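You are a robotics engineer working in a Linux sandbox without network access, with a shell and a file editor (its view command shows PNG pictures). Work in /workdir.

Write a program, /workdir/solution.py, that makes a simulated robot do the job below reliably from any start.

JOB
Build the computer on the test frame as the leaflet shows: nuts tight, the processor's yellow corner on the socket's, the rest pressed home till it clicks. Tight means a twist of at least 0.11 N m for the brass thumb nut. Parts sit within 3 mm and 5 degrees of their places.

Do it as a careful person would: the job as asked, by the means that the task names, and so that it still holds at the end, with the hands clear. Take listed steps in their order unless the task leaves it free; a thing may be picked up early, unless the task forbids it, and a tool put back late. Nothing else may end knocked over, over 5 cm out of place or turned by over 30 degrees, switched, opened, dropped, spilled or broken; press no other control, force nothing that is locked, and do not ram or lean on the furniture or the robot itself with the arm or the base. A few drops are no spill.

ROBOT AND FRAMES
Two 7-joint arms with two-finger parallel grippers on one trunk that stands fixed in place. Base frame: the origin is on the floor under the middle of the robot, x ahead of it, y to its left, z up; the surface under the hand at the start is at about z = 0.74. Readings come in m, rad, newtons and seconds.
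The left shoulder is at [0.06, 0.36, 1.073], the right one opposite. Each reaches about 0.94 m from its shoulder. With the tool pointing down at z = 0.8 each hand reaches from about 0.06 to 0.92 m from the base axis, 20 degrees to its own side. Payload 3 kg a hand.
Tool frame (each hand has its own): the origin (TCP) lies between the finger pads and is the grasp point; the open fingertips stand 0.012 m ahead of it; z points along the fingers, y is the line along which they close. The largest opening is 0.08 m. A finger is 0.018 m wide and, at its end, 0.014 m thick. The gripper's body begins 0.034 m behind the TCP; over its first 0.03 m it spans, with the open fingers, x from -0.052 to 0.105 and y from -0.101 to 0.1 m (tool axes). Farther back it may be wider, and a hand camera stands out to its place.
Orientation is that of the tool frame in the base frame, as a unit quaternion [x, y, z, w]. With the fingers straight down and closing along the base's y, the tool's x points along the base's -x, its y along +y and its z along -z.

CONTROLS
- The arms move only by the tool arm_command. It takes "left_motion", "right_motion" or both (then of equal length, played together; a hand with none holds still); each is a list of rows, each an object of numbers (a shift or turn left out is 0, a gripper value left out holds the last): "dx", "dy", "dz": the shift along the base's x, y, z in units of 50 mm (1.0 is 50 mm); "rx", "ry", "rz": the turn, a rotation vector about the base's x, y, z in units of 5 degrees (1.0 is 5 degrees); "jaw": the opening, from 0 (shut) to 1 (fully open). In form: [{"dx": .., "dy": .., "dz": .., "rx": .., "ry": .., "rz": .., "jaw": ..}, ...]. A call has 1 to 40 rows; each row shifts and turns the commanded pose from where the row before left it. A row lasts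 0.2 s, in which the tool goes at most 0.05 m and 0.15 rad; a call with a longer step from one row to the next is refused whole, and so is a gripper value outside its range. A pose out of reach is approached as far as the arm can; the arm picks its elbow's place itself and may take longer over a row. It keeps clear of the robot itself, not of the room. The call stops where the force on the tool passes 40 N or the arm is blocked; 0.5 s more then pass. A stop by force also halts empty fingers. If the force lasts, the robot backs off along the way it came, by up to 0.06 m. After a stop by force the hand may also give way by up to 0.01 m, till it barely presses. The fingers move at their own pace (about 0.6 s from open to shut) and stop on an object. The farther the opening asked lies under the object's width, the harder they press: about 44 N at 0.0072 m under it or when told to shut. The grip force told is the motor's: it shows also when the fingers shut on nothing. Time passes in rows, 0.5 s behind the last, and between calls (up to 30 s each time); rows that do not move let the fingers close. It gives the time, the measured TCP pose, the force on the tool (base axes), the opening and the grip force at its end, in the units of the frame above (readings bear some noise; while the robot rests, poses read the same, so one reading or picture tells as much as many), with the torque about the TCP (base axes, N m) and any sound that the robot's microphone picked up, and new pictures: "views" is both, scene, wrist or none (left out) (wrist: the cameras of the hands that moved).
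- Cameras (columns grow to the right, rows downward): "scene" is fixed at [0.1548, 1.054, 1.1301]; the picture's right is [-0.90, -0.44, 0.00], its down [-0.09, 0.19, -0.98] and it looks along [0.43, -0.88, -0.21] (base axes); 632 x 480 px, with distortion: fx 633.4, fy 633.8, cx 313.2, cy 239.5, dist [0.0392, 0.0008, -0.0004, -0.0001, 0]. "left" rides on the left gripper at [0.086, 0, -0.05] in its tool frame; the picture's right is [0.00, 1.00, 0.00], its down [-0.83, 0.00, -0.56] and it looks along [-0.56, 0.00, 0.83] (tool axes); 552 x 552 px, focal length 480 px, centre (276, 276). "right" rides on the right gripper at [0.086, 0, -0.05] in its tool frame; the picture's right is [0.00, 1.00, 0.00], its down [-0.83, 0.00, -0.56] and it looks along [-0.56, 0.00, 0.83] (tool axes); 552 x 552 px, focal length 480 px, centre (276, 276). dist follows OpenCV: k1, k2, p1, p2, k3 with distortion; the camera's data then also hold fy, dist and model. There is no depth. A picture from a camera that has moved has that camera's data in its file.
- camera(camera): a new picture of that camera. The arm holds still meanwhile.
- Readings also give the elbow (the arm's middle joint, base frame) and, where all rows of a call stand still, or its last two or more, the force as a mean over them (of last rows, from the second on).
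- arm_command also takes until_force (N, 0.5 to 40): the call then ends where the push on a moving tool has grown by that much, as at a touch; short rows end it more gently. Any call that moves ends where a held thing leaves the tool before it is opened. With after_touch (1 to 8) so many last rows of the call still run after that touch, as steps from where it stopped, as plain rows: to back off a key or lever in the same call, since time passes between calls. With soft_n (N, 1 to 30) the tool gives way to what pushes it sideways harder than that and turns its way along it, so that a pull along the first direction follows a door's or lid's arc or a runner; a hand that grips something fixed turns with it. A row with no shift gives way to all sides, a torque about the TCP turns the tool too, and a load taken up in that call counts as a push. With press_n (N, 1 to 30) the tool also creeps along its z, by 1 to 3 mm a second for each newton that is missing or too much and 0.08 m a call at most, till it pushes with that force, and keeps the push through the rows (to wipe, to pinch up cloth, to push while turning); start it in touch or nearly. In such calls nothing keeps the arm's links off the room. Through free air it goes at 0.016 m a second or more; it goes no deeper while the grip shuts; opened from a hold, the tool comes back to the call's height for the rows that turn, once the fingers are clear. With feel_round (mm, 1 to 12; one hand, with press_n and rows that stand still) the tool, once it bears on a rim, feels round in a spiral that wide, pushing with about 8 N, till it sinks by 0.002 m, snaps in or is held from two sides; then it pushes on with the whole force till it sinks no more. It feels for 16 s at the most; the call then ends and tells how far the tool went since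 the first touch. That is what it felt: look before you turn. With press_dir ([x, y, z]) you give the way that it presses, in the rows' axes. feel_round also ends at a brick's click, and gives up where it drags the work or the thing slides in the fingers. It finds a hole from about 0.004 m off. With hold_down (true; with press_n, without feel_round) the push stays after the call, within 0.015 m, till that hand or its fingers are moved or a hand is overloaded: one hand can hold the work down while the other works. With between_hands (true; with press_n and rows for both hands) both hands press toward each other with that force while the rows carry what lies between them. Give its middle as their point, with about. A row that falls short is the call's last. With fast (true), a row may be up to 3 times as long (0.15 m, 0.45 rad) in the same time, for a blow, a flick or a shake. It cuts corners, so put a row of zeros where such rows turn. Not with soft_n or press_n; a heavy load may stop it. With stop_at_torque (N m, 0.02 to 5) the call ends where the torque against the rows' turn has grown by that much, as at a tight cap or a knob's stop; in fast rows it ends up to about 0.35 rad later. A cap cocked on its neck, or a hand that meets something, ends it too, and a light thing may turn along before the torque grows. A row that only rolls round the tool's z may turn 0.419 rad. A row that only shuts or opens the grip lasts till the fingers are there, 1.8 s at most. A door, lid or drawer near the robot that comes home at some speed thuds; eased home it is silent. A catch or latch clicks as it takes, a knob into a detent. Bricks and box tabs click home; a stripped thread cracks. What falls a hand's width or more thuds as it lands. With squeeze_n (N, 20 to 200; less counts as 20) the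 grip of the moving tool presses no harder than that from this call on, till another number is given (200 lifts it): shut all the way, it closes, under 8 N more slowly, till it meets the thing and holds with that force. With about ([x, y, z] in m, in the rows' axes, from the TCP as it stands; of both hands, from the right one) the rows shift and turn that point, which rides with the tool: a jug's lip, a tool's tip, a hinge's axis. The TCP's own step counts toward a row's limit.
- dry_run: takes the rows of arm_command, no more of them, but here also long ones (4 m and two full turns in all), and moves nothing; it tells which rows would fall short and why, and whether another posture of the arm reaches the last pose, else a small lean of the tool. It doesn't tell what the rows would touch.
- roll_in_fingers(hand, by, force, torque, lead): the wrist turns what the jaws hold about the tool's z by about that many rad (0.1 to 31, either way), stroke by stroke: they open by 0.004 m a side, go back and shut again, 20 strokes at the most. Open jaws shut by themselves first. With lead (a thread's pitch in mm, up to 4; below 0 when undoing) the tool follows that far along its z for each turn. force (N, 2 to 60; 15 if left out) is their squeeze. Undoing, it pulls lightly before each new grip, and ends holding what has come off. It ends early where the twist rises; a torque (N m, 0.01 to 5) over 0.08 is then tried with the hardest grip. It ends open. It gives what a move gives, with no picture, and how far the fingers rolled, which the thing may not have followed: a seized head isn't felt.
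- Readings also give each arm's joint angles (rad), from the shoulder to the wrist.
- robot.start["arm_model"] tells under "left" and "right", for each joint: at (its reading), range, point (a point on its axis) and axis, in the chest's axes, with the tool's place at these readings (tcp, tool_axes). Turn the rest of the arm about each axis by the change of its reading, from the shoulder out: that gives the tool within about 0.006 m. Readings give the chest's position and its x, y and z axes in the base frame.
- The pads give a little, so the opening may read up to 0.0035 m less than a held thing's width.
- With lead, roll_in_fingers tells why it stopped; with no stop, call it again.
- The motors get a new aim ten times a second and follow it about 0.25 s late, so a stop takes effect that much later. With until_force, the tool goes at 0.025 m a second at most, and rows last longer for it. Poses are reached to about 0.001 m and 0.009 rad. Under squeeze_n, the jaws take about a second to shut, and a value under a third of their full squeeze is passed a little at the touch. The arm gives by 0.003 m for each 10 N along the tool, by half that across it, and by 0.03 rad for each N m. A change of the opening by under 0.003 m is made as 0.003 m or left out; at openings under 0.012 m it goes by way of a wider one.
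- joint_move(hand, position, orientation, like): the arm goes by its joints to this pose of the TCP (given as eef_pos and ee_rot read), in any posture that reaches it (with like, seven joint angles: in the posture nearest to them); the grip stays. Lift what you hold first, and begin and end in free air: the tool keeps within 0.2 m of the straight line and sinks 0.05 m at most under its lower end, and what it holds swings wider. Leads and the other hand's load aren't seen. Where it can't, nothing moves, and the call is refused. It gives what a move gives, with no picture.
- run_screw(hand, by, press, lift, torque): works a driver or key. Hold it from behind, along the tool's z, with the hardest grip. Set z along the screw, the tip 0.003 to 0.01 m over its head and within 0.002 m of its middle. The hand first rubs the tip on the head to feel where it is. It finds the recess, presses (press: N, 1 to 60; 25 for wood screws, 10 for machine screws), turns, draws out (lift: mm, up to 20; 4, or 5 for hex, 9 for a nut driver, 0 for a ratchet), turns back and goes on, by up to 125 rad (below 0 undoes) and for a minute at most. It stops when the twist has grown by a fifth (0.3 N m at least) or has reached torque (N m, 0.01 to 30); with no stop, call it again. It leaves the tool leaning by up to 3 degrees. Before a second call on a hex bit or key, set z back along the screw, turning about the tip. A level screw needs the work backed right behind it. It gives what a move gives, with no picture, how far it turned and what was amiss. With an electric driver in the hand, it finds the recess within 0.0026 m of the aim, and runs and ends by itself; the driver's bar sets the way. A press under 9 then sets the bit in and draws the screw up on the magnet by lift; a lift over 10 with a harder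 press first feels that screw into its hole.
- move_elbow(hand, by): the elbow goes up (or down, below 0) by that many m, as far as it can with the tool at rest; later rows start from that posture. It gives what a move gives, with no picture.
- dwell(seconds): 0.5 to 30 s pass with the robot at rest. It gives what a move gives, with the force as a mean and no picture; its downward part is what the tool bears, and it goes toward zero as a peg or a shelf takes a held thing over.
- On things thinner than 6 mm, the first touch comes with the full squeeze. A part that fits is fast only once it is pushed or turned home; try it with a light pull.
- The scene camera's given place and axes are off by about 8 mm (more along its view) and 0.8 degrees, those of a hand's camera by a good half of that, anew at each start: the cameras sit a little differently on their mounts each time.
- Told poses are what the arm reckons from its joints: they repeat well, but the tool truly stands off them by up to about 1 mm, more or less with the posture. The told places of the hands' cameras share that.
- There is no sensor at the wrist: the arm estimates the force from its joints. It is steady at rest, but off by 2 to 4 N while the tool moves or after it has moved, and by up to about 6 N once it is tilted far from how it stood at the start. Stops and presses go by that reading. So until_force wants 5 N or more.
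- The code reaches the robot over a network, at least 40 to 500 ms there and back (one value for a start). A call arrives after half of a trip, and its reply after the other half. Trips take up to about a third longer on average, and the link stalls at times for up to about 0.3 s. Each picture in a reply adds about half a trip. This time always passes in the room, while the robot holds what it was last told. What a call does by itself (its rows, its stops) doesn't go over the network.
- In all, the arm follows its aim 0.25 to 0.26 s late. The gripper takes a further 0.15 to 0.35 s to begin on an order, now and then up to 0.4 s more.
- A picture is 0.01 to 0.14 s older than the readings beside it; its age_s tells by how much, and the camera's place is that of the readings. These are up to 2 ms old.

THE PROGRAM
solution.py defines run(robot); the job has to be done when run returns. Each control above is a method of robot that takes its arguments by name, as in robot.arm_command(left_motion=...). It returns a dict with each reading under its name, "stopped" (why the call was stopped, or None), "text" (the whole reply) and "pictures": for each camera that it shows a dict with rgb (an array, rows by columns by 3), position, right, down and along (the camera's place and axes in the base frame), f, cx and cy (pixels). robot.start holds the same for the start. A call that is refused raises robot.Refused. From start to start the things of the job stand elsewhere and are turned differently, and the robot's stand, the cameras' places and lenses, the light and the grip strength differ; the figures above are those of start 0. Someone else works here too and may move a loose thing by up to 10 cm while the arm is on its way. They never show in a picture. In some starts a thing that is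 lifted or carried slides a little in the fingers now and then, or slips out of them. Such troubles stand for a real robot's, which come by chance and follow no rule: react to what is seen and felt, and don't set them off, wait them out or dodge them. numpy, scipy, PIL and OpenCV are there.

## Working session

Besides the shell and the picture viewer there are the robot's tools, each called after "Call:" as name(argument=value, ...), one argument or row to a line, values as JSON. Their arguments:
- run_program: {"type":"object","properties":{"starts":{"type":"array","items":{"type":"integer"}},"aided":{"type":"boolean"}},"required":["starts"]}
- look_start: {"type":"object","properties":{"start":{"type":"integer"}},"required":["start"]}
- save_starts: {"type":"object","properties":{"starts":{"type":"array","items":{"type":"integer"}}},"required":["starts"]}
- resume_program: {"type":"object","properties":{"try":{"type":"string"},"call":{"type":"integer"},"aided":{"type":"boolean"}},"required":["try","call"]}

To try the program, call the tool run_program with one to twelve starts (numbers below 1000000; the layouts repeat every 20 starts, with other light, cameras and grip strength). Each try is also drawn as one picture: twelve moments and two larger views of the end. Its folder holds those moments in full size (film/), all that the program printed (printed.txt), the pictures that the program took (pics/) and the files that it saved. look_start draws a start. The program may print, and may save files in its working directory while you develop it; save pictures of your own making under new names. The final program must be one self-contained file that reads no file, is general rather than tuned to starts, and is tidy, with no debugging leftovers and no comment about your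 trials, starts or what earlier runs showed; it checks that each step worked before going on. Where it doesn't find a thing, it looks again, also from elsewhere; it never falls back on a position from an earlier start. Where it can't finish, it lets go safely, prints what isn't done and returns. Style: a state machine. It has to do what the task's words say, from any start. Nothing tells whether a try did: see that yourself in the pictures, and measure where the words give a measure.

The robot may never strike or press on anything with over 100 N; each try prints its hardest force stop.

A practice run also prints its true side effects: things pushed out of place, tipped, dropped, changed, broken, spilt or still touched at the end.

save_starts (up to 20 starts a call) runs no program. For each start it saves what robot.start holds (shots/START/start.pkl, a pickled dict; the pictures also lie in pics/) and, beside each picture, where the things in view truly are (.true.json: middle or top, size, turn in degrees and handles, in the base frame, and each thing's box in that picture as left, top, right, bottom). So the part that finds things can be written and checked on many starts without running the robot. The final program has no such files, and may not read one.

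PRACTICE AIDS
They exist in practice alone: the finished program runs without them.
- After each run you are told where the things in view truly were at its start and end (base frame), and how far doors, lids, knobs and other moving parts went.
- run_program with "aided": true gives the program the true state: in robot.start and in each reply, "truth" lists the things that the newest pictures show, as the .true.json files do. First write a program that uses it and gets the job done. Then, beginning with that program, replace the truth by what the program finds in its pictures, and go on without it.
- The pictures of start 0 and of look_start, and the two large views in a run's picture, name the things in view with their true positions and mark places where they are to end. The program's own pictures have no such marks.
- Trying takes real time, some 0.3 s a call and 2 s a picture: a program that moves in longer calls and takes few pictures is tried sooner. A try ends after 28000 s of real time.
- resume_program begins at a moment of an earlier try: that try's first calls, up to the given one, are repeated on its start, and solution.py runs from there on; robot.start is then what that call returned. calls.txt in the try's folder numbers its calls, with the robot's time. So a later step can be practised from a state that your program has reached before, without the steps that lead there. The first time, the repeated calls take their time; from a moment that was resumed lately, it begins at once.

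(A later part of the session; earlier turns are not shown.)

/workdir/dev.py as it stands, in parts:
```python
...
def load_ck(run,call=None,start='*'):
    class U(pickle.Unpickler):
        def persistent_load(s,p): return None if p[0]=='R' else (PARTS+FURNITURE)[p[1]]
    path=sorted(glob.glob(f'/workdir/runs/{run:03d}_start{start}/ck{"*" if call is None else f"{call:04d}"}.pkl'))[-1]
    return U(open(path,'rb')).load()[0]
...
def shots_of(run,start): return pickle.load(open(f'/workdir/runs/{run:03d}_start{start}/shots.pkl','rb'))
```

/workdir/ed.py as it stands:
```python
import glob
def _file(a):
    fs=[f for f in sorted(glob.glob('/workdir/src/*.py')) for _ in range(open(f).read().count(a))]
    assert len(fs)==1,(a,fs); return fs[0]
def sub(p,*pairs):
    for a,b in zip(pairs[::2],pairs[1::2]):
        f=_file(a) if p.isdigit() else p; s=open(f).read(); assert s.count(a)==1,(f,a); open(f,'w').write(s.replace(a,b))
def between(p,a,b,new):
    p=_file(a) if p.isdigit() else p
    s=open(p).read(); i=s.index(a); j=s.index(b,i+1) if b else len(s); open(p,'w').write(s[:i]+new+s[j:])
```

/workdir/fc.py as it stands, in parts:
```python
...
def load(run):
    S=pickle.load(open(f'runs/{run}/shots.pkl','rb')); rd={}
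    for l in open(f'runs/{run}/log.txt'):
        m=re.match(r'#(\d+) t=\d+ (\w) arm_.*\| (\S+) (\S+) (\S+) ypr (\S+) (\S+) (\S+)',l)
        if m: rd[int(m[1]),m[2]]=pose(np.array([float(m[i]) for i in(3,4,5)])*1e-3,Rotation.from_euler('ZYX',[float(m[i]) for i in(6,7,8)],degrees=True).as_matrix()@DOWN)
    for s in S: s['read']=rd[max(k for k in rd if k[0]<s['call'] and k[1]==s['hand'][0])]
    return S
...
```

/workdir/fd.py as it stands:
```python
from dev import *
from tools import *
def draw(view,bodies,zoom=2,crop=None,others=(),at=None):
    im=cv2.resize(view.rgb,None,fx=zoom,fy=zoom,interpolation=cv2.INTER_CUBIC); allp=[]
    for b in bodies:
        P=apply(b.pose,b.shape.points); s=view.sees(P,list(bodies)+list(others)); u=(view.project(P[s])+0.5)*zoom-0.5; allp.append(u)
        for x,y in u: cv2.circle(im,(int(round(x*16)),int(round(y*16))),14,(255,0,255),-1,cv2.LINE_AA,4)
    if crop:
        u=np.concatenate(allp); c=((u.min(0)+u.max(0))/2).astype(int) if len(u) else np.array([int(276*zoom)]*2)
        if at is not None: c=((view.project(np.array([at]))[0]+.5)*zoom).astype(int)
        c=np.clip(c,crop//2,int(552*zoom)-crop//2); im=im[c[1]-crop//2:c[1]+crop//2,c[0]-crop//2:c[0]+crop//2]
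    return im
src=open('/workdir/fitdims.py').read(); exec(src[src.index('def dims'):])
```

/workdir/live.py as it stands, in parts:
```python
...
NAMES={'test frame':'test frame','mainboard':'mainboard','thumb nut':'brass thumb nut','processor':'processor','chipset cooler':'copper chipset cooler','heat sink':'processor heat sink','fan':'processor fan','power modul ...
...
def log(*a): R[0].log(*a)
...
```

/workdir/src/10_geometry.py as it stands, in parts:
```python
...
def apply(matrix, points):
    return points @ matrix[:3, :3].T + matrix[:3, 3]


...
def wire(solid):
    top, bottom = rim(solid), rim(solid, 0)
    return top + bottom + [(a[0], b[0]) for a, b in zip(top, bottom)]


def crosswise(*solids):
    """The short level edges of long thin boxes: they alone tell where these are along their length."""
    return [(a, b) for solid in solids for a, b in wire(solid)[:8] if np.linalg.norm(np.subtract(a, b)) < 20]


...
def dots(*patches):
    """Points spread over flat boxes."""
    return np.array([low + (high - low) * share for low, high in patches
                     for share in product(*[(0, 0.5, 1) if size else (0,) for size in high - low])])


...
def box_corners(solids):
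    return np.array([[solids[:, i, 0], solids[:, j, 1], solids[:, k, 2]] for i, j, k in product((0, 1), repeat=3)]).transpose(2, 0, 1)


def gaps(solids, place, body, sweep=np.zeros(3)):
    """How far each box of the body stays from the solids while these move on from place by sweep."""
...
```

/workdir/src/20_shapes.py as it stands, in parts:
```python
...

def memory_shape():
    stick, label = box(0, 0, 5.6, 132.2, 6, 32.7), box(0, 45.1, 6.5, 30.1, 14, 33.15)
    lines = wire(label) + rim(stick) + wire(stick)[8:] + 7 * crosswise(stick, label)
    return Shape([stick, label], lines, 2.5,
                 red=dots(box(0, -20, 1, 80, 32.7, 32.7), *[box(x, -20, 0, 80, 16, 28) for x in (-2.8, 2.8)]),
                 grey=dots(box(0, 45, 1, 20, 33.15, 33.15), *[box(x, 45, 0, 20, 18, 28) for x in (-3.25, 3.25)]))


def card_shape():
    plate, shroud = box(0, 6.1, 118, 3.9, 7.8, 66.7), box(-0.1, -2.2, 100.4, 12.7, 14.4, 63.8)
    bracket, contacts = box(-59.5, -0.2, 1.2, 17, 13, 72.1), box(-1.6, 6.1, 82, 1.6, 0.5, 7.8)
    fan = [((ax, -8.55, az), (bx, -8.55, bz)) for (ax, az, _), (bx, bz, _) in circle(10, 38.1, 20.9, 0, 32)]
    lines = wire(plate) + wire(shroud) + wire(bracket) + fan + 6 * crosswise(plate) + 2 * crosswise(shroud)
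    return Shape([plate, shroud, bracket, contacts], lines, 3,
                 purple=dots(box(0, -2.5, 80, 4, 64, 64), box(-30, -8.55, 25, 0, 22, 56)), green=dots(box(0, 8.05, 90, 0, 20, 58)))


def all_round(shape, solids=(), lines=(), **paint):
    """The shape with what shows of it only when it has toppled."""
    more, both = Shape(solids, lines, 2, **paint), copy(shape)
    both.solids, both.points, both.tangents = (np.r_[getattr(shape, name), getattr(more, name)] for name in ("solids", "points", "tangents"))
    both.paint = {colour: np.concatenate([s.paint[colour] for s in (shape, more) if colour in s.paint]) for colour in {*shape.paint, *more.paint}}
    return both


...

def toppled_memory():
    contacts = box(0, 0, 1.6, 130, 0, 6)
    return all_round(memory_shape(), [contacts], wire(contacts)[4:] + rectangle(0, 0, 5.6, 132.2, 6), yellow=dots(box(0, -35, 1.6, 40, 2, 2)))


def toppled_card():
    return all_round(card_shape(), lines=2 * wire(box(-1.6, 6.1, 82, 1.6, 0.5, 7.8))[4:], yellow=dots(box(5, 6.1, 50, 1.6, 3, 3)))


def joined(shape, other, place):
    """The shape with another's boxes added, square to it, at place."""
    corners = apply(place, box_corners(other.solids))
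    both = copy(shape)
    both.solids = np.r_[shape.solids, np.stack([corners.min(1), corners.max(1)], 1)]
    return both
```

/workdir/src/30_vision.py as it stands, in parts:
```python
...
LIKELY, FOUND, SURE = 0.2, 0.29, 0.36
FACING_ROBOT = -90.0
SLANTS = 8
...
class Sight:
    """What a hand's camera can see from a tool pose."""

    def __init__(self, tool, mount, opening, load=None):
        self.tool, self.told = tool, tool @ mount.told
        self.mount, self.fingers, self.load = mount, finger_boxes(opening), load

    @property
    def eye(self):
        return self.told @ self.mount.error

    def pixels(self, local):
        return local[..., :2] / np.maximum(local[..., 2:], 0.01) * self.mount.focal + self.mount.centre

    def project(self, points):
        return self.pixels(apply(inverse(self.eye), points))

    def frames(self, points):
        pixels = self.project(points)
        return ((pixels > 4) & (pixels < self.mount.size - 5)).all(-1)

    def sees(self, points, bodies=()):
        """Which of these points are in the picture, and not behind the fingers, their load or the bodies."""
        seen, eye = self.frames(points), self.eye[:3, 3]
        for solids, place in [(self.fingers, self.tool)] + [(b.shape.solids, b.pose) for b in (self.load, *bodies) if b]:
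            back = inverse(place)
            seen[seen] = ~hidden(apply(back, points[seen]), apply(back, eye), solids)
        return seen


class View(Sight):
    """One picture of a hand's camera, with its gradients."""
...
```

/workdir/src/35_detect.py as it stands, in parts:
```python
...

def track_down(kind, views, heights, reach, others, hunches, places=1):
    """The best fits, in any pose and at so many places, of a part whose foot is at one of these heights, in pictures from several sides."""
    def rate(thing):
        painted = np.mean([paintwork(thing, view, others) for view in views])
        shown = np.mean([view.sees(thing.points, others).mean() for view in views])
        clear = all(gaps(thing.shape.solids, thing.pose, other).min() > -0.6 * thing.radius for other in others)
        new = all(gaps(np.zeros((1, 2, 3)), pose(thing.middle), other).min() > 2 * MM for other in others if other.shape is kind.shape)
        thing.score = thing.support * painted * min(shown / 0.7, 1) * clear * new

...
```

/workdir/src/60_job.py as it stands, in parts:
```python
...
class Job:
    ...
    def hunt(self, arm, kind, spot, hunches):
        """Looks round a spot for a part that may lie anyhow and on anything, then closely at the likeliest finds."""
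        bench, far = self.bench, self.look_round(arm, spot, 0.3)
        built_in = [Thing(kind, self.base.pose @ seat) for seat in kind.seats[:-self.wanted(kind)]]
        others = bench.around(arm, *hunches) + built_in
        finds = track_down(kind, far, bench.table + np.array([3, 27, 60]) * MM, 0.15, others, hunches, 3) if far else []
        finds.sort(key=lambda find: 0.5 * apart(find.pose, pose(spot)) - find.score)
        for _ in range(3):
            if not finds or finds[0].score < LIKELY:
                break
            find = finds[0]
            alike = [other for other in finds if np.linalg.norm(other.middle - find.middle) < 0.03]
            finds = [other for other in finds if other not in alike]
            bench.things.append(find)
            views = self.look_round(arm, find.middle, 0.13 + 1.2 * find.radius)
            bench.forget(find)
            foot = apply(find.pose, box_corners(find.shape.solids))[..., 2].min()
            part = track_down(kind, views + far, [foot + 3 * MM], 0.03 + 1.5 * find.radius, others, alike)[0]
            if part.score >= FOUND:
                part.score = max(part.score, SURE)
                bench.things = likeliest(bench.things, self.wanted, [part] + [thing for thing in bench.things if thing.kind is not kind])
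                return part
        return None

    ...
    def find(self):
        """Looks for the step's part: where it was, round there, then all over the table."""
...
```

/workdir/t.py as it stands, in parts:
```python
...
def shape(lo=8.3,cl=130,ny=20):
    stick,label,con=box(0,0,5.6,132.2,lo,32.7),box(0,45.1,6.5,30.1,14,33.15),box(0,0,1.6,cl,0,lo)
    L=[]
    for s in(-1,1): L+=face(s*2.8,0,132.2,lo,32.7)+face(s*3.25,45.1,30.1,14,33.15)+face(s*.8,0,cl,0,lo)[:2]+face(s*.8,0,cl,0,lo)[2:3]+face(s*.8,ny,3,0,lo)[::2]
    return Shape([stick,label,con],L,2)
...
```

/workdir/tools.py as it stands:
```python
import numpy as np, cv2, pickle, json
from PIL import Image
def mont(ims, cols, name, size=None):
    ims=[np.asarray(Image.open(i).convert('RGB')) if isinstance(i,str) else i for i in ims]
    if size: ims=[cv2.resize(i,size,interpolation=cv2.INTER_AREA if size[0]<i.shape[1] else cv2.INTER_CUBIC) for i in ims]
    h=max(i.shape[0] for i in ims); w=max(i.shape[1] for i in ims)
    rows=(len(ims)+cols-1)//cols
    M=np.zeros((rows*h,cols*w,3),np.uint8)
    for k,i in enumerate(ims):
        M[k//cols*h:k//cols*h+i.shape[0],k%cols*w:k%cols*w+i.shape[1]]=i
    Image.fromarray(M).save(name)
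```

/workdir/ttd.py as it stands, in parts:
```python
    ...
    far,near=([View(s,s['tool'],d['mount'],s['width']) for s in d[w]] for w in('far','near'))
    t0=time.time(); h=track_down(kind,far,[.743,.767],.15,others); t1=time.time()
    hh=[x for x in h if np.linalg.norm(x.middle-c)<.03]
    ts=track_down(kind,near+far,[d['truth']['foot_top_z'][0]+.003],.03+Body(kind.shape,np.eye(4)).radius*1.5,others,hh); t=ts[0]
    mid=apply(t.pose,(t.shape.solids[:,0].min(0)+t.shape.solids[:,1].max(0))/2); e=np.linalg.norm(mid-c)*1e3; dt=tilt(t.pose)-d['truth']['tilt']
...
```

```bash
cd /workdir; cat > mkhunt.py <<'E'
"""Adds the hunts of a run (aided for the log) to hunts.pkl."""
from fd import *
import live,os
def scenes(run,st):
    S=shots_of(run,st); M={a.side:a.mount for a in load_ck(run,None,st).bench.arms}; out=[]; last=[]; far=None
    for l in open(f'runs/{run:03d}_start{st}/log.txt'):
        if m:=re.match(r'== find:(.*) try .* call (\d+)',l): name,ck=m[1],int(m[2])
        if m:=re.match(r'#(\d+) shot (\d+)',l): last.append(S[int(m[2])])
        if m:=re.match(r'    track (\d) ',l):
            if m[1]=='3': far=last[-3:]; continue
            near=last[-3:]; v=View(near[0],near[0]['tool'],M[near[0]['hand']],.08)
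            T=[t for t in near[0]['truth'] or [] if t['name']==live.NAMES[name]]
            if not T: continue
            t=min(T,key=lambda t:np.linalg.norm(v.project(np.array([t['centre']]))[0]-276))
            if np.linalg.norm(v.project(np.array([t['centre']]))[0]-276)>130: continue
            if any(d['name']==name and d['truth']['centre']==t['centre'] for d in out): continue
            j=load_ck(run,ck,st)
            things=[(x.kind.name,x.pose,x.shape.solids) for x in j.bench.things if not (x.kind.name==name and np.linalg.norm(x.middle-t['centre'])<.1)]
            out.append(dict(start=st,name=name,truth=t,far=far,near=near,mount=M[near[0]['hand']],things=things))
    return out
D=pickle.load(open('drops.pkl','rb')); run=int(sys.argv[1])
for st in sys.argv[2:]: D+=scenes(run,int(st))
pickle.dump(D,open('drops.pkl','wb'))
print([(i,d['start'],d['name'][-6:],d['truth']['tilt']) for i,d in enumerate(D)])
E
cp drops.pkl tmp/drops35.pkl; OMP_NUM_THREADS=1 python3 mkhunt.py 36 60 61 62 73; sed -i 's/h=track_down(kind,far,\[.743,.767\],.15,others)/h=track_down(kind,far,[.743,.767],.15,others,[],3) if len(sys.argv)<3 else []/' ttd.py
```

```text
[(0, 20, 'mb nut', 0), (1, 20, 'mb nut', 90), (2, 20, 'mb nut', 0), (3, 20, 'mb nut', 90), (4, 20, 'cessor', 0), (5, 20, 'cooler', 90), (6, 20, 't sink', 10), (7, 20, 'fan', 0), (8, 23, 'mb nut', 0), (9, 23, 'mb nut', 90), (10, 23, 'mb nut', 180), (11, 23, 'mb nut', 90), (12, 23, 'cessor', 180), (13, 23, 'cooler', 0), (14, 23, 't sink', 88), (15, 23, 'fan', 22), (16, 23, 'module', 66), (17, 23, 'module', 39), (18, 29, 'mb nut', 0), (19, 29, 'mb nut', 90), (20, 29, 'mb nut', 180), (21, 29, 'mb nut', 90), (22, 29, 'cessor', 163), (23, 29, 'cooler', 103), (24, 29, 't sink', 88), (25, 29, 'fan', 11), (26, 29, 'module', 0), (27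, 29, 'module', 111), (28, 29, 'module', 74), (29, 29, 's card', 86), (30, 24, 'mb nut', 0), (31, 24, 'mb nut', 0), (32, 24, 'mb nut', 90), (33, 24, 'mb nut', 90), (34, 24, 'cessor', 8), (35, 24, 'cooler', 0), (36, 24, 't sink', 18), (37, 24, 'fan', 164), (38, 60, 'nboard', 9), (39, 60, 'nboard', 9), (40, 60, 'mb nut', 0), (41, 60, 'mb nut', 0), (42, 60, 'mb nut', 0), (43, 60, 'mb nut', 180), (44, 60, 'cessor', 14), (45, 60, 'cessor', 14), (46, 60, 'cessor', 0), (47, 60, 'cessor', 0), (48, 60, 'cessor', 0), (49, 60, 'cessor', 0), (50, 60, 'cessor', 0), (51, 60, 'cessor', 0), (52, 61, 'mb nut', 0), (53, 61, 'mb nut', 90), (54, 61, 'mb nut', 90), (55, 61, 'cooler', 90), (56, 61, 'module', 90), (57, 61, 'module', 34), (58, 61, 'module', 40), (59, 61, 'module', 90), (60, 62, 'cessor', 0), (61, 62, 'cessor', 19), (62, 62, 'cessor', 0), (63, 62, 'cessor', 0), (64, 62, 't sink', 0), (65, 62, 'fan', 90), (66, 62, 'fan', 180), (67, 73, 'module', 90), (68, 73, 'module', 90)]
```

```bash
cd /workdir; cat > e.py <<'E'
from ed import *
sub('20','''def memory_shape():
    stick, label = box(0, 0, 5.6, 132.2, 6, 32.7), box(0, 45.1, 6.5, 30.1, 14, 33.15)
    lines = wire(label) + rim(stick) + wire(stick)[8:] + 7 * crosswise(stick, label)''','''def memory_shape(ends=7):
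    stick, label = box(0, 0, 5.6, 132.2, 6.7, 32.7), box(0, 45.1, 6.5, 30.1, 14, 33.15)
    lines = wire(label) + rim(stick) + wire(stick)[8:] + ends * crosswise(stick, label)''',
'def card_shape():','def card_shape(ends=2):','fan + 6 * crosswise(plate) + 2 * crosswise(shroud)','fan + ends * (3 * crosswise(plate) + crosswise(shroud))')
between('20','def toppled_memory():','def joined','''def toppled_memory():
    shape, contacts = memory_shape(ends=0), box(0, 0, 2, 128, 0.1, 6.7)
    stick, label = shape.solids / MM
    ends = [line for solid in (stick, label, contacts, box(0, 12, 2, 3, 0.1, 6.7)) for line in wire(solid)[8:]]
    return all_round(shape, [contacts], rim(stick, 0) + rim(contacts, 0) + 2 * ends, metal=dots(box(0, -25, 2, 60, 2, 2)))


def toppled_card():
    shape = card_shape(ends=0)
    plate, shroud, _, contacts = shape.solids / MM
    return all_round(shape, lines=2 * wire(contacts)[4:] + wire(plate)[8:] + wire(shroud)[8:], metal=dots(box(5, 6.1, 50, 1.6, 3, 3)))


''')
sub('35','def track_down(kind, views, heights, reach, others, hunches, places=1):','def track_down(kind, views, table, heights, reach, others, hunches, places=1):',
'''        clear = all(gaps(thing.shape.solids, thing.pose, other).min() > -0.6 * thing.radius for other in others)
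''','''        clear = thing.foot > table - 3 * MM and all(gaps(thing.shape.solids, thing.pose, other).min() > -OVERLAP for other in others)
''')
sub('10','''    @property
    def radius(self):''','''    @property
    def foot(self):
        return apply(self.pose, box_corners(self.shape.solids))[..., 2].min()

    @property
    def radius(self):''')
sub('30','FACING_ROBOT = -90.0','OVERLAP = 12 * MM\nFACING_ROBOT = -90.0')
sub('60','track_down(kind, far, bench.table + np.array','track_down(kind, far, bench.table, bench.table + np.array',
'''            foot = apply(find.pose, box_corners(find.shape.solids))[..., 2].min()
            part = track_down(kind, views + far, [foot + 3 * MM],''','''            part = track_down(kind, views + far, bench.table, [find.foot + 3 * MM],''')
sub('35','min() > -OVERLAP for','min() > -min(0.6 * thing.radius, OVERLAP) for')
E
python3 e.py; sed -i 's/track_down(kind,far,/track_down(kind,far,.74,/; s/near+far,/near+far,.74,/' ttd.py; export OMP_NUM_THREADS=1; time (python3 ttd.py "[16,17,27,28,29,56,26]" > a.txt & python3 ttd.py "[57,59,44,46,47,62,65,66]" > b.txt; wait); cat a.txt b.txt
```

```text
Still running in the background as job /tmp/bash_jobs.1000/820a68418e9d (pid 10896).
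```

```bash
cd /workdir; cat a.txt b.txt
```

```text
16 module 66 ok  far [67 2mm 0.55 0.55 263] near [66 1mm 0.53 0.53 502] [116 10mm 0.40 0.41 415] [103 8mm 0.26 0.27 274] 53+20s
17 module 39 ok  far [38 3mm 0.60 0.60 415] near [38 3mm 0.63 0.63 871] [36 36mm 0.42 0.44 550] [31 12mm 0.32 0.36 493] 51+44s
27 module 111 ok  far [111 1mm 0.60 0.60 779] near [111 1mm 0.58 0.58 1544] [111 36mm 0.42 0.42 945] [110 11mm 0.26 0.31 843] 45+43s
28 module 74 ok  far [73 1mm 0.64 0.64 828] near [72 1mm 0.61 0.62 1609] [71 5mm 0.38 0.44 1100] [73 29mm 0.30 0.36 925] 47+41s
29 s card 86 ok  far [85 1mm 0.66 0.66 777] near [86 1mm 0.62 0.62 1490] [105 13mm 0.31 0.31 811] [85 16mm 0.27 0.34 786] 55+48s
56 module 90 ok  far [90 0mm 0.58 0.58 659] near [91 1mm 0.58 0.58 1292] [89 36mm 0.39 0.39 794] [86 10mm 0.24 0.29 607] 65+53s
26 module 0 ok  far [0 2mm 0.62 0.64 260] near [1 1mm 0.51 0.54 424] [1 7mm 0.30 0.37 302] [1 8mm 0.25 0.31 273] 48+24s
57 module 34 BAD far [33 5mm 0.57 0.70 457] near [33 4mm 0.59 0.69 899] [33 36mm 0.38 0.46 586] [32 10mm 0.30 0.40 515] 58+44s
59 module 90 ok  far [91 1mm 0.64 0.64 796] near [90 1mm 0.63 0.63 1549] [90 36mm 0.41 0.41 927] [90 6mm 0.34 0.39 821] 59+35s
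44 cessor 14 ok  far [13 1mm 0.61 0.61 343] near [14 1mm 0.59 0.59 654] [26 2mm 0.29 0.29 288] [166 4mm 0.25 0.59 420] 76+27s
46 cessor 0 BAD far [178 1mm 0.35 0.76 291] near [178 1mm 0.34 0.72 518] [178 1mm 0.34 0.72 518] [178 1mm 0.34 0.72 518] 81+36s
47 cessor 0 BAD far [178 1mm 0.36 0.78 281] near [178 2mm 0.35 0.73 528] [178 2mm 0.35 0.73 528] [178 2mm 0.35 0.73 528] 94+31s
62 cessor 0 ok  far [1 2mm 0.73 0.73 333] near [0 2mm 0.66 0.75 760] [0 2mm 0.24 0.73 731] [179 3mm 0.24 0.66 439] 98+32s
65 fan 90 ok  far [90 1mm 0.22 0.60 503] near [90 1mm 0.23 0.52 769] [90 1mm 0.16 0.51 789] [90 5mm 0.12 0.28 418] 26+18s
66 fan 180 ok  far [29 6mm 0.25 0.28 192] near [180 1mm 0.60 0.60 1048] [0 1mm 0.64 0.64 734] [1 9mm 0.22 0.26 287] 28+18s
```

```bash
cd /workdir && wc -l src/*.py && cat src/10_geometry.py src/20_shapes.py
```

```text
   242 src/10_geometry.py
   209 src/20_shapes.py
   171 src/25_parts.py
   312 src/30_vision.py
   152 src/35_detect.py
   157 src/40_motion.py
   222 src/50_bench.py
   533 src/60_job.py
  1998 total
"""Builds the computer on the test frame, step by step as its leaflet shows."""

import re
from collections import namedtuple
from contextlib import suppress
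from copy import copy
from dataclasses import dataclass, replace
from enum import Enum, IntEnum, auto
from functools import cached_property, lru_cache
from itertools import islice, product

import cv2
import numpy as np
from scipy.optimize import least_squares
from scipy.spatial.transform import Rotation

MM = 0.001
UP = np.array([0.0, 0.0, 1.0])
DOWN = np.diag([-1.0, 1.0, -1.0])


class Trouble(Exception):
    """A step did not work out as expected."""


# ---------------------------------------------------------------- geometry

def pose(position=(0, 0, 0), rotation=np.eye(3)):
    matrix = np.eye(4)
    matrix[:3, :3] = rotation
    matrix[:3, 3] = position
    return matrix


def turn(axis, degrees):
    return Rotation.from_euler(axis, degrees, degrees=True).as_matrix()


def spin(vector):
    return Rotation.from_rotvec(vector).as_matrix()


def facing(yaw, lean=0.0):
    """Fingers down, the camera looking along yaw; with lean it looks more steeply down."""
    return turn("z", yaw) @ turn("y", lean) @ DOWN


def offset(x=0.0, y=0.0, z=0.0, yaw=0.0):
    """A pose given in millimetres and degrees."""
    return pose(np.array([x, y, z]) * MM, turn("z", yaw))


def inverse(matrix):
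    return pose(-matrix[:3, :3].T @ matrix[:3, 3], matrix[:3, :3].T)


def apply(matrix, points):
    return points @ matrix[:3, :3].T + matrix[:3, 3]


def nudged(matrix, twist):
    """The pose shifted and turned about its own origin, along the outer axes."""
    return pose(matrix[:3, 3] + twist[:3], spin(twist[3:]) @ matrix[:3, :3])


def difference(goal, start):
    """The twist that nudges start into goal."""
    rotation = Rotation.from_matrix(goal[:3, :3] @ start[:3, :3].T)
    return np.r_[goal[:3, 3] - start[:3, 3], rotation.as_rotvec()]


def shifted(matrix, shift):
    return pose(matrix[:3, 3] + shift, matrix[:3, :3])


def raised(matrix, height):
    return shifted(matrix, UP * height)


def apart(one, other):
    """The level distance between two poses."""
    return np.linalg.norm(one[:2, 3] - other[:2, 3])


def tilt(matrix):
    return np.degrees(np.arccos(np.clip(matrix[2, 2], -1, 1)))


def heading(vector):
    return np.degrees(np.arctan2(vector[1], vector[0]))


def levelled(matrix):
    return pose(matrix[:3, 3], turn("z", heading(matrix[:3, 0])))


def unrolled(matrix):
    """The pose rolled about its z till its y is level."""
    across = np.cross(UP, matrix[:3, 2])
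    across /= np.linalg.norm(across)
    return pose(matrix[:3, 3], np.c_[np.cross(across, matrix[:3, 2]), across, matrix[:3, 2]])


def squared(rotation):
    """The rotation, tipped the shortest way till one of its axes is upright."""
    axis = max([*rotation.T, *-rotation.T], key=lambda axis: axis[2])
    return spin(np.cross(axis, UP) / np.sinc(np.arccos(min(axis[2], 1)) / np.pi)) @ rotation


def tool_yaw(tool):
    """How far a tool pose is turned about the vertical, whatever its lean."""
    _, _, z, w = Rotation.from_matrix(tool[:3, :3] @ DOWN).as_quat()
    return wrap(2 * np.degrees(np.arctan2(z, w)))


def wrap(degrees, period=360.0):
    return (degrees + period / 2) % period - period / 2


def spread(*values):
    """Three lengths in millimetres and three angles in degrees as a twist."""
    return np.r_[np.array(values[:3]) * MM, np.radians(values[3:])]


# ---------------------------------------------------------------- shapes (mm)

def box(x, y, size_x, size_y, low, high):
    return np.array([[x - size_x / 2, y - size_y / 2, low], [x + size_x / 2, y + size_y / 2, high]], float)


def loop(*corners):
    return [(corners[i - 1], corners[i]) for i in range(len(corners))]


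def rim(solid, level=1):
    """The upper (or lower) four edges of a box."""
    (x0, y0, _), (x1, y1, _) = solid
    z = solid[level][2]
    return loop((x0, y0, z), (x1, y0, z), (x1, y1, z), (x0, y1, z))


def wire(solid):
    top, bottom = rim(solid), rim(solid, 0)
    return top + bottom + [(a[0], b[0]) for a, b in zip(top, bottom)]


def crosswise(*solids):
    """The short level edges of long thin boxes: they alone tell where these are along their length."""
    return [(a, b) for solid in solids for a, b in wire(solid)[:8] if np.linalg.norm(np.subtract(a, b)) < 20]


def rectangle(x, y, size_x, size_y, z):
    return rim(box(x, y, size_x, size_y, z, z))


def circle(x, y, radius, z, count=16):
    """Short tangents all round a level circle."""
    lines = []
    for angle in np.arange(count) * 2 * np.pi / count:
        c, s = np.cos(angle), np.sin(angle)
        middle, half = np.array([x + radius * c, y + radius * s, z]), np.array([-s, c, 0]) * 0.1
        lines.append((middle - half, middle + half))
    return lines


def dots(*patches):
    """Points spread over flat boxes."""
    return np.array([low + (high - low) * share for low, high in patches
                     for share in product(*[(0, 0.5, 1) if size else (0,) for size in high - low])])


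class Colour(IntEnum):
    GREY, RED, ORANGE, YELLOW, METAL, BEIGE, GREEN, PURPLE, BLACK = range(9)


class Shape:
    """What a thing is like: solid boxes, points on its edges, and points of known colour."""

    def __init__(self, solids, lines=(), step=2.5, **paint):
        self.solids = np.array(solids, float).reshape(-1, 2, 3) * MM
        self.paint = {Colour[name.upper()]: points * MM for name, points in paint.items()}
        points, tangents = [], []
        for start, end in np.array(lines, float):
            length = np.linalg.norm(end - start)
            count = max(1, int(length / step + 0.01))
            points += [start + (end - start) * (i + 0.5) / count for i in range(count)]
            tangents += [(end - start) / length] * count
        self.points, self.tangents = np.reshape(points, (-1, 3)) * MM, np.reshape(tangents, (-1, 3))


class Body:
    """A shape at a pose."""

    def __init__(self, shape, place):
        self.shape, self.pose = shape, place
        self.support = self.weakest = self.evidence = 0.0

    @property
    def points(self):
        return apply(self.pose, self.shape.points)

    @property
    def middle(self):
        return apply(self.pose, (self.shape.points.min(0) + self.shape.points.max(0)) / 2)

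    @property
    def foot(self):
        return apply(self.pose, box_corners(self.shape.solids))[..., 2].min()

    @property
    def radius(self):
        return np.sqrt(self.shape.points.var(0).sum())


def box_corners(solids):
    return np.array([[solids[:, i, 0], solids[:, j, 1], solids[:, k, 2]] for i, j, k in product((0, 1), repeat=3)]).transpose(2, 0, 1)


def gaps(solids, place, body, sweep=np.zeros(3)):
    """How far each box of the body stays from the solids while these move on from place by sweep."""
    between = inverse(place) @ body.pose
    theirs = between[:3, :3].T
    axes = np.r_[np.eye(3), theirs, np.cross(np.eye(3)[:, None], theirs).reshape(-1, 3)]
    lengths = np.linalg.norm(axes, axis=1)
    axes = (axes[lengths > 0.01] / lengths[lengths > 0.01, None]).T
    way = sweep @ place[:3, :3] @ axes / 2
    middles = (solids.mean(1) @ axes + way)[:, None] - apply(between, body.shape.solids.mean(1)) @ axes
    halves = (np.ptp(solids, axis=1) @ np.abs(axes))[:, None] + np.ptp(body.shape.solids, axis=1) @ np.abs(theirs @ axes)
    return (np.abs(middles) - halves / 2 - np.abs(way)).max(2).min(0)


def distances(starts, rays, solids, margin):
    """How many times its length each ray goes before it meets one of the boxes (all in one frame)."""
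    scale = 1 / np.where(np.abs(rays) < 1e-9, 1e-9, rays)
    a = (solids[:, None, 0] - margin - starts) * scale
    b = (solids[:, None, 1] + margin - starts) * scale
    enter, leave = np.minimum(a, b).max(2), np.maximum(a, b).min(2)
    return np.where((enter < leave) & (leave > 0), enter, np.inf).min(0)


def hidden(points, eye, solids):
    return distances(points, eye - points, solids, -0.15 * MM) < 1


FULL_OPENING = 0.08
CORNERS = [(-1, -1), (-1, 1), (1, 1), (1, -1)]
STUD_PITCH = 77.0
STUD_TOP = 36.0
BOARD_SEAT = 25.6
FLOOR = 4.0
THREAD_LEAD = 0.7


def corner_clips(x, y, reach, length, low, high):
    """Four L-shaped clips round a square: their walls and outer upper edges."""
    solids, lines = [], []
    for a, b in CORNERS:
        tip = (x + a * reach, y + b * reach, high)
        lines += [(tip, (tip[0] - a * length, tip[1], high)), (tip, (tip[0], tip[1] - b * length, high))]
        solids += [box(tip[0] - a * length / 2, tip[1] - b, length, 2, low, high),
                   box(tip[0] - a, tip[1] - b * length / 2, 2, length, low, high)]
    return solids, lines


def hand_shape(opening):
    """The gripper with its camera and wrist, in the tool's frame."""
    solids = [box(0, 0, 44, 202, -45, -34), box(0, 0, 62, 202, -110, -45), box(-40, 0, 24, 30, -110, -44),
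              box(50, 0, 40, 30, -105, -55), box(86, 0, 38, 44, -80, -34), box(0, 0, 120, 120, -300, -110)]
    for side in (-1, 1):
        for thickness, low, high in ((14.2, -7, 12), (18.7, -13, -7), (22.8, -19, -13), (26.3, -34, -19)):
            solids.append(box(0, side * (opening / MM + thickness) / 2, 18 if high > 0 else 21, thickness, low, high))
    return Shape(solids)


def tray_shape(colour, fittings):
    solids, lines = [box(0, 0, 260, 283, 0, FLOOR), *fittings], []
    for side in (-1, 1):
        solids += [box(side * 127.5, 0, 5, 283, 0, 11), box(0, side * 139, 260, 5, 0, 11)]
        lines += [((side * 130, -128, 11), (side * 130, 128, 11)), ((-116, side * 141.5, 11), (116, side * 141.5, 11))]
    return Shape(solids, lines, 6, **{colour: dots(*[box(x, 0, 0, 220, 4, 4) for x in (-115, 115)], box(0, 0, 160, 250, 4, 4))})


def parts_tray_shape():
    holders = [box(10, -90.5, 24, 24, 4, 12.5), box(10, -5, 13.9, 54.8, 4, 13), box(45, 101, 80, 11.5, 4, 17.6),
               box(-55, -54.5, 7.1, 139, 4, 10.5), box(-95, -54.5, 7.1, 139, 4, 10.5), box(43.3, 110, 92, 7, 4, 10.5)]
    holders += [box(x, -54.5 + side * 68, 7.1, 3.5, 4, 14.7) for x in (-55, -95) for side in (-1, 1)]
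    return tray_shape("beige", holders)


def board_tray_shape():
    return tray_shape("black", [box(0, y, 140, 8, 4, 12.5) for y in (26, -81)])


def leaflet_shape():
    sheet = box(0, 0, 420, 297, -3, 0)
    grid = [((x, -141, 0), (x, 123.5, 0)) for x in (-101, 0, 101)] + [((-201, y, 0), (201, y, 0)) for y in (-51, 36.5)]
    return Shape([sheet], rim(sheet) + 2 * rim(sheet)[::2] + grid, 8, grey=dots(*[box(x, 0, 0, 240, 0, 0) for x in (-204, 204)], box(0, -143, 300, 0, 0, 0)))


def frame_shape():
    plate, face = box(0, 0, 210.2, 210.2, 4.7, 10.5), box(0, 0, 208.2, 208.2, 0, 11.7)
    solids, lines = [plate, face], rim(face) + rim(plate, 0)
    for a, b in CORNERS:
        x, y = a * STUD_PITCH, b * STUD_PITCH
        solids += [box(x, y, 6.2, 6.2, 11.7, 24), box(x, y, 3.6, 3.6, 24, STUD_TOP)]
        lines += circle(x, y, 4.45, 24, 12)
    return Shape(solids, lines, 5, grey=dots(box(0, 0, 190, 190, 11.7, 11.7), box(0, 0, 80, 80, 11.7, 11.7)),
                 metal=dots(*[box(a * STUD_PITCH, b * STUD_PITCH, 4, 4, 24, 24) for a, b in CORNERS]))


def board_shape():
    plate, ports = box(0, 0, 170.4, 170.4, -1.6, 0), box(-73.3, 0, 24, 80, 0, 31.5)
    slots = [box(31, 12, 7.1, 138.6, 0, 6.8), box(53, 12, 7.1, 138.6, 0, 6.8), box(-4, -66, 92, 6.9, 0, 6.4)]
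    power, chipset = box(75, 0, 13.9, 54.8, 0, 10), box(-20, -36, 32, 26.2, 0, 4.4)
    solids, lines = corner_clips(-20, 22, 30.5, 11, 0, 14.6)
    solids += [plate, ports, power, chipset, box(-20, 22, 43.3, 43.3, 0, 3.0), box(-18.5, 66, 59, 4, 0, 7.7)] + slots
    solids += [box(x, 12 + side * 68, 7.1, 3.5, 0, 11) for x in (31, 53) for side in (-1, 1)]
    for solid in [plate, ports, power, chipset] + slots:
        lines += rim(solid)
    lines += rectangle(75, 0, 9.4, 50.4, 10) + rectangle(-20, -36, 29.1, 23.1, 4.4)
    lines += rectangle(-20, 22, 43.3, 43.3, 5.4)[::2] + rectangle(-20, 22, 37.9, 37.9, 3.7)[::2]
    lines += loop((-39, 2.9, 3.7), (-26.1, 2.9, 3.7), (-39, 15.8, 3.7))
    for a, b in CORNERS:
        lines += circle(a * STUD_PITCH, b * STUD_PITCH, 2.25, 0, 12)
    for k in range(6):
        lines += circle(-46 + 11 * k, 66, 2.9, 7.7, 8)
    return Shape(solids, lines, green=dots(box(0, 0, 130, 156, 0, 0), box(13, 0, 0, 90, 0, 0), box(75, 0, 0, 110, 0, 0)),
                 grey=dots(box(-73.3, 0, 14, 60, 31.5, 31.5)))


def nut_shape():
    solids = [box(0, 0, *size, 5, 15.9) for size in ((11.2, 11.2), (14.6, 6), (6, 14.6))] + [box(0, 0, 6.2, 6.2, 0, 5)]
    rings = [(2.0, 16, 16), (7.5, 16, 16), (8.2, 15.2, 8), (8.1, 5, 16), (4.5, 0.2, 12)]
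    return Shape(solids, [line for ring in rings for line in circle(0, 0, *ring)],
                 metal=dots(box(0, 0, 8, 8, 16, 16), *[box(x, 0, 0, 5, 7, 14) for x in (-7.8, 7.8)]))


def processor_shape():
    plate, lid = box(0, 0, 37.4, 37.4, 0, 1.6), box(0, 0, 29.6, 29.6, 1.6, 4.2)
    marks = [((-14, -3, 4.2), (-3, -14, 4.2)), ((-18, -13, 1.6), (-13, -18, 1.6))]
    return Shape([plate, lid], rim(plate) + rim(lid) + marks, 1.5, grey=dots(box(3, 3, 14, 14, 4.2, 4.2)),
                 green=dots(box(16.8, 0, 0, 28, 1.6, 1.6), box(0, 16.8, 28, 0, 1.6, 1.6)),
                 yellow=np.r_[dots(box(-11.5, -11.5, 3, 3, 4.2, 4.2))[::2], dots(box(-16.9, -16.9, 0.6, 0.6, 1.6, 1.6))[::2]])


def cooler_shape():
    block = box(0, 0, 27.9, 22, 0, 15.8)
    lines = wire(block)[4:]
    for k in range(-3, 4):
        lines += rectangle(4.32 * k, 0, 2.2, 22, 15.8)
    return Shape([block], lines, 2, metal=dots(box(0, 0, 17.3, 14, 15.8, 15.8)))


def sink_shape():
    block = box(0, 0, 51.8, 51.8, 0, 29.7)
    solids, lines = corner_clips(0, 0, 27.7, 11, 28, 35.4)
    for i in range(-4, 5):
        for j in range(-4, 5):
            if max(abs(i), abs(j)) == 4 and min(abs(i), abs(j)) < 3:
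                lines += rectangle(6.25 * i, 6.25 * j, 4.3, 4.3, 29.7)
    return Shape(solids + [block], lines + wire(block)[4:], grey=dots(box(0, 0, 37.5, 37.5, 29.7, 29.7)))


def fan_shape():
    block = box(0, 0, 50, 50, 0, 15)
    return Shape([block * [1, 1, 0.9]], wire(block) + circle(0, 0, 23.3, 15, 40) + circle(0, 0, 9, 14.4, 20), 2,
                 orange=dots(box(0, 0, 9, 9, 14.4, 14.4)), grey=dots(box(0, 0, 43, 43, 15, 15))[[0, 2, 6, 8]])


def power_shape():
    case, plug = box(0, 0, 11.5, 51.4, 9.7, 33.7), box(0, 0, 9, 49.6, 0, 9.7)
    return Shape([case, plug], wire(case) + rim(case)[1::2] + wire(plug)[4:], 2,
                 yellow=dots(box(0, 0, 5, 40, 33.7, 33.7), *[box(x, 0, 0, 40, 15, 29) for x in (-5.75, 5.75)]))


def memory_shape(ends=7):
    stick, label = box(0, 0, 5.6, 132.2, 6.7, 32.7), box(0, 45.1, 6.5, 30.1, 14, 33.15)
    lines = wire(label) + rim(stick) + wire(stick)[8:] + ends * crosswise(stick, label)
    return Shape([stick, label], lines, 2.5,
                 red=dots(box(0, -20, 1, 80, 32.7, 32.7), *[box(x, -20, 0, 80, 16, 28) for x in (-2.8, 2.8)]),
                 grey=dots(box(0, 45, 1, 20, 33.15, 33.15), *[box(x, 45, 0, 20, 18, 28) for x in (-3.25, 3.25)]))


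def card_shape(ends=2):
    plate, shroud = box(0, 6.1, 118, 3.9, 7.8, 66.7), box(-0.1, -2.2, 100.4, 12.7, 14.4, 63.8)
    bracket, contacts = box(-59.5, -0.2, 1.2, 17, 13, 72.1), box(-1.6, 6.1, 82, 1.6, 0.5, 7.8)
    fan = [((ax, -8.55, az), (bx, -8.55, bz)) for (ax, az, _), (bx, bz, _) in circle(10, 38.1, 20.9, 0, 32)]
    lines = wire(plate) + wire(shroud) + wire(bracket) + fan + ends * (3 * crosswise(plate) + crosswise(shroud))
    return Shape([plate, shroud, bracket, contacts], lines, 3,
                 purple=dots(box(0, -2.5, 80, 4, 64, 64), box(-30, -8.55, 25, 0, 22, 56)), green=dots(box(0, 8.05, 90, 0, 20, 58)))


def all_round(shape, solids=(), lines=(), **paint):
    """The shape with what shows of it only when it has toppled."""
    more, both = Shape(solids, lines, 2, **paint), copy(shape)
    both.solids, both.points, both.tangents = (np.r_[getattr(shape, name), getattr(more, name)] for name in ("solids", "points", "tangents"))
    both.paint = {colour: np.concatenate([s.paint[colour] for s in (shape, more) if colour in s.paint]) for colour in {*shape.paint, *more.paint}}
    return both


def toppled_nut():
    sides = [((0, side * radius, low), (0, side * radius, high)) for side in (-1, 1) for radius, low, high in ((8.1, 4.5, 15.5), (4.6, 0, 4.2))]
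    rings = circle(0, 0, 2.3, 0) + circle(0, 0, 4.5, 0) + circle(0, 0, 7.8, 4.3, 22) + circle(0, 0, 7.9, 15.7, 14)
    return all_round(nut_shape(), lines=2 * sides + rings, metal=dots(box(0, 0, 9, 9, 4.9, 4.9), *[box(x, 0, 0, 2, 1, 4) for x in (-4.4, 4.4)]))


def toppled_processor():
    return all_round(processor_shape(), lines=rectangle(0, 0, 37.4, 37.4, 0), green=dots(box(0, 0, 32, 32, 0, 0), box(0, 0, 14, 14, 0, 0)))


def toppled_cooler():
    fins = [line for k in range(-3, 3) for line in wire(box(4.32 * k + 2.16, 0, 2.1, 22, 4.3, 15.8))[8:]]
    return all_round(cooler_shape(), lines=fins, metal=dots(box(0, 0, 27.9, 22, 2, 2), box(0, 0, 27.9, 14, 12, 12), box(0, 0, 20, 14, 0, 0)))


def toppled_sink():
    pins = [line for k in range(-4, 5) for pin in (box(6.25 * k, 0, 4.3, 54.3, 15, 21), box(0, 6.25 * k, 54.3, 4.3, 15, 21)) for line in wire(pin)[8:]]
    return all_round(sink_shape(), [box(0, 0, 53.4, 53.4, 0, 27)], pins + wire(box(0, 0, 53.6, 53.6, 0, 7.1)),
                     grey=dots(box(0, 0, 53.6, 53.6, 4, 4), box(0, 0, 40, 40, 0, 0)))


def toppled_fan():
    struts = [line for a, b in ((1, 0), (0, 1), (-1, 0), (0, -1)) for line in rectangle(16 * a, 16 * b, 2.8 + 11 * abs(a), 2.8 + 11 * abs(b), 0)]
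    walls = [box(side * 25, 0, 0, 30, 7, 7) for side in (-1, 1)] + [box(0, side * 25, 30, 0, 7, 7) for side in (-1, 1)]
    return all_round(fan_shape(), lines=2 * struts + circle(0, 0, 23.3, 0, 40) + circle(0, 0, 9, 0.2, 20),
                     orange=dots(box(0, 0, 9, 9, 0, 0)), grey=np.r_[dots(*walls), dots(box(0, 0, 43, 43, 0, 0))[[0, 2, 6, 8]]])


def toppled_power():
    return all_round(power_shape(), grey=dots(*[box(x, 0, 0, 40, 3, 6) for x in (-4.5, 4.5)], box(0, 0, 3, 40, 0, 0)))


def toppled_memory():
    shape, contacts = memory_shape(ends=0), box(0, 0, 2, 128, 0.1, 6.7)
    stick, label = shape.solids / MM
    ends = [line for solid in (stick, label, contacts, box(0, 12, 2, 3, 0.1, 6.7)) for line in wire(solid)[8:]]
    return all_round(shape, [contacts], rim(stick, 0) + rim(contacts, 0) + 2 * ends, metal=dots(box(0, -25, 2, 60, 2, 2)))


def toppled_card():
    shape = card_shape(ends=0)
    plate, shroud, _, contacts = shape.solids / MM
    return all_round(shape, lines=2 * wire(contacts)[4:] + wire(plate)[8:] + wire(shroud)[8:], metal=dots(box(5, 6.1, 50, 1.6, 3, 3)))


def joined(shape, other, place):
    """The shape with another's boxes added, square to it, at place."""
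    corners = apply(place, box_corners(other.solids))
    both = copy(shape)
    both.solids = np.r_[shape.solids, np.stack([corners.min(1), corners.max(1)], 1)]
    return both
```

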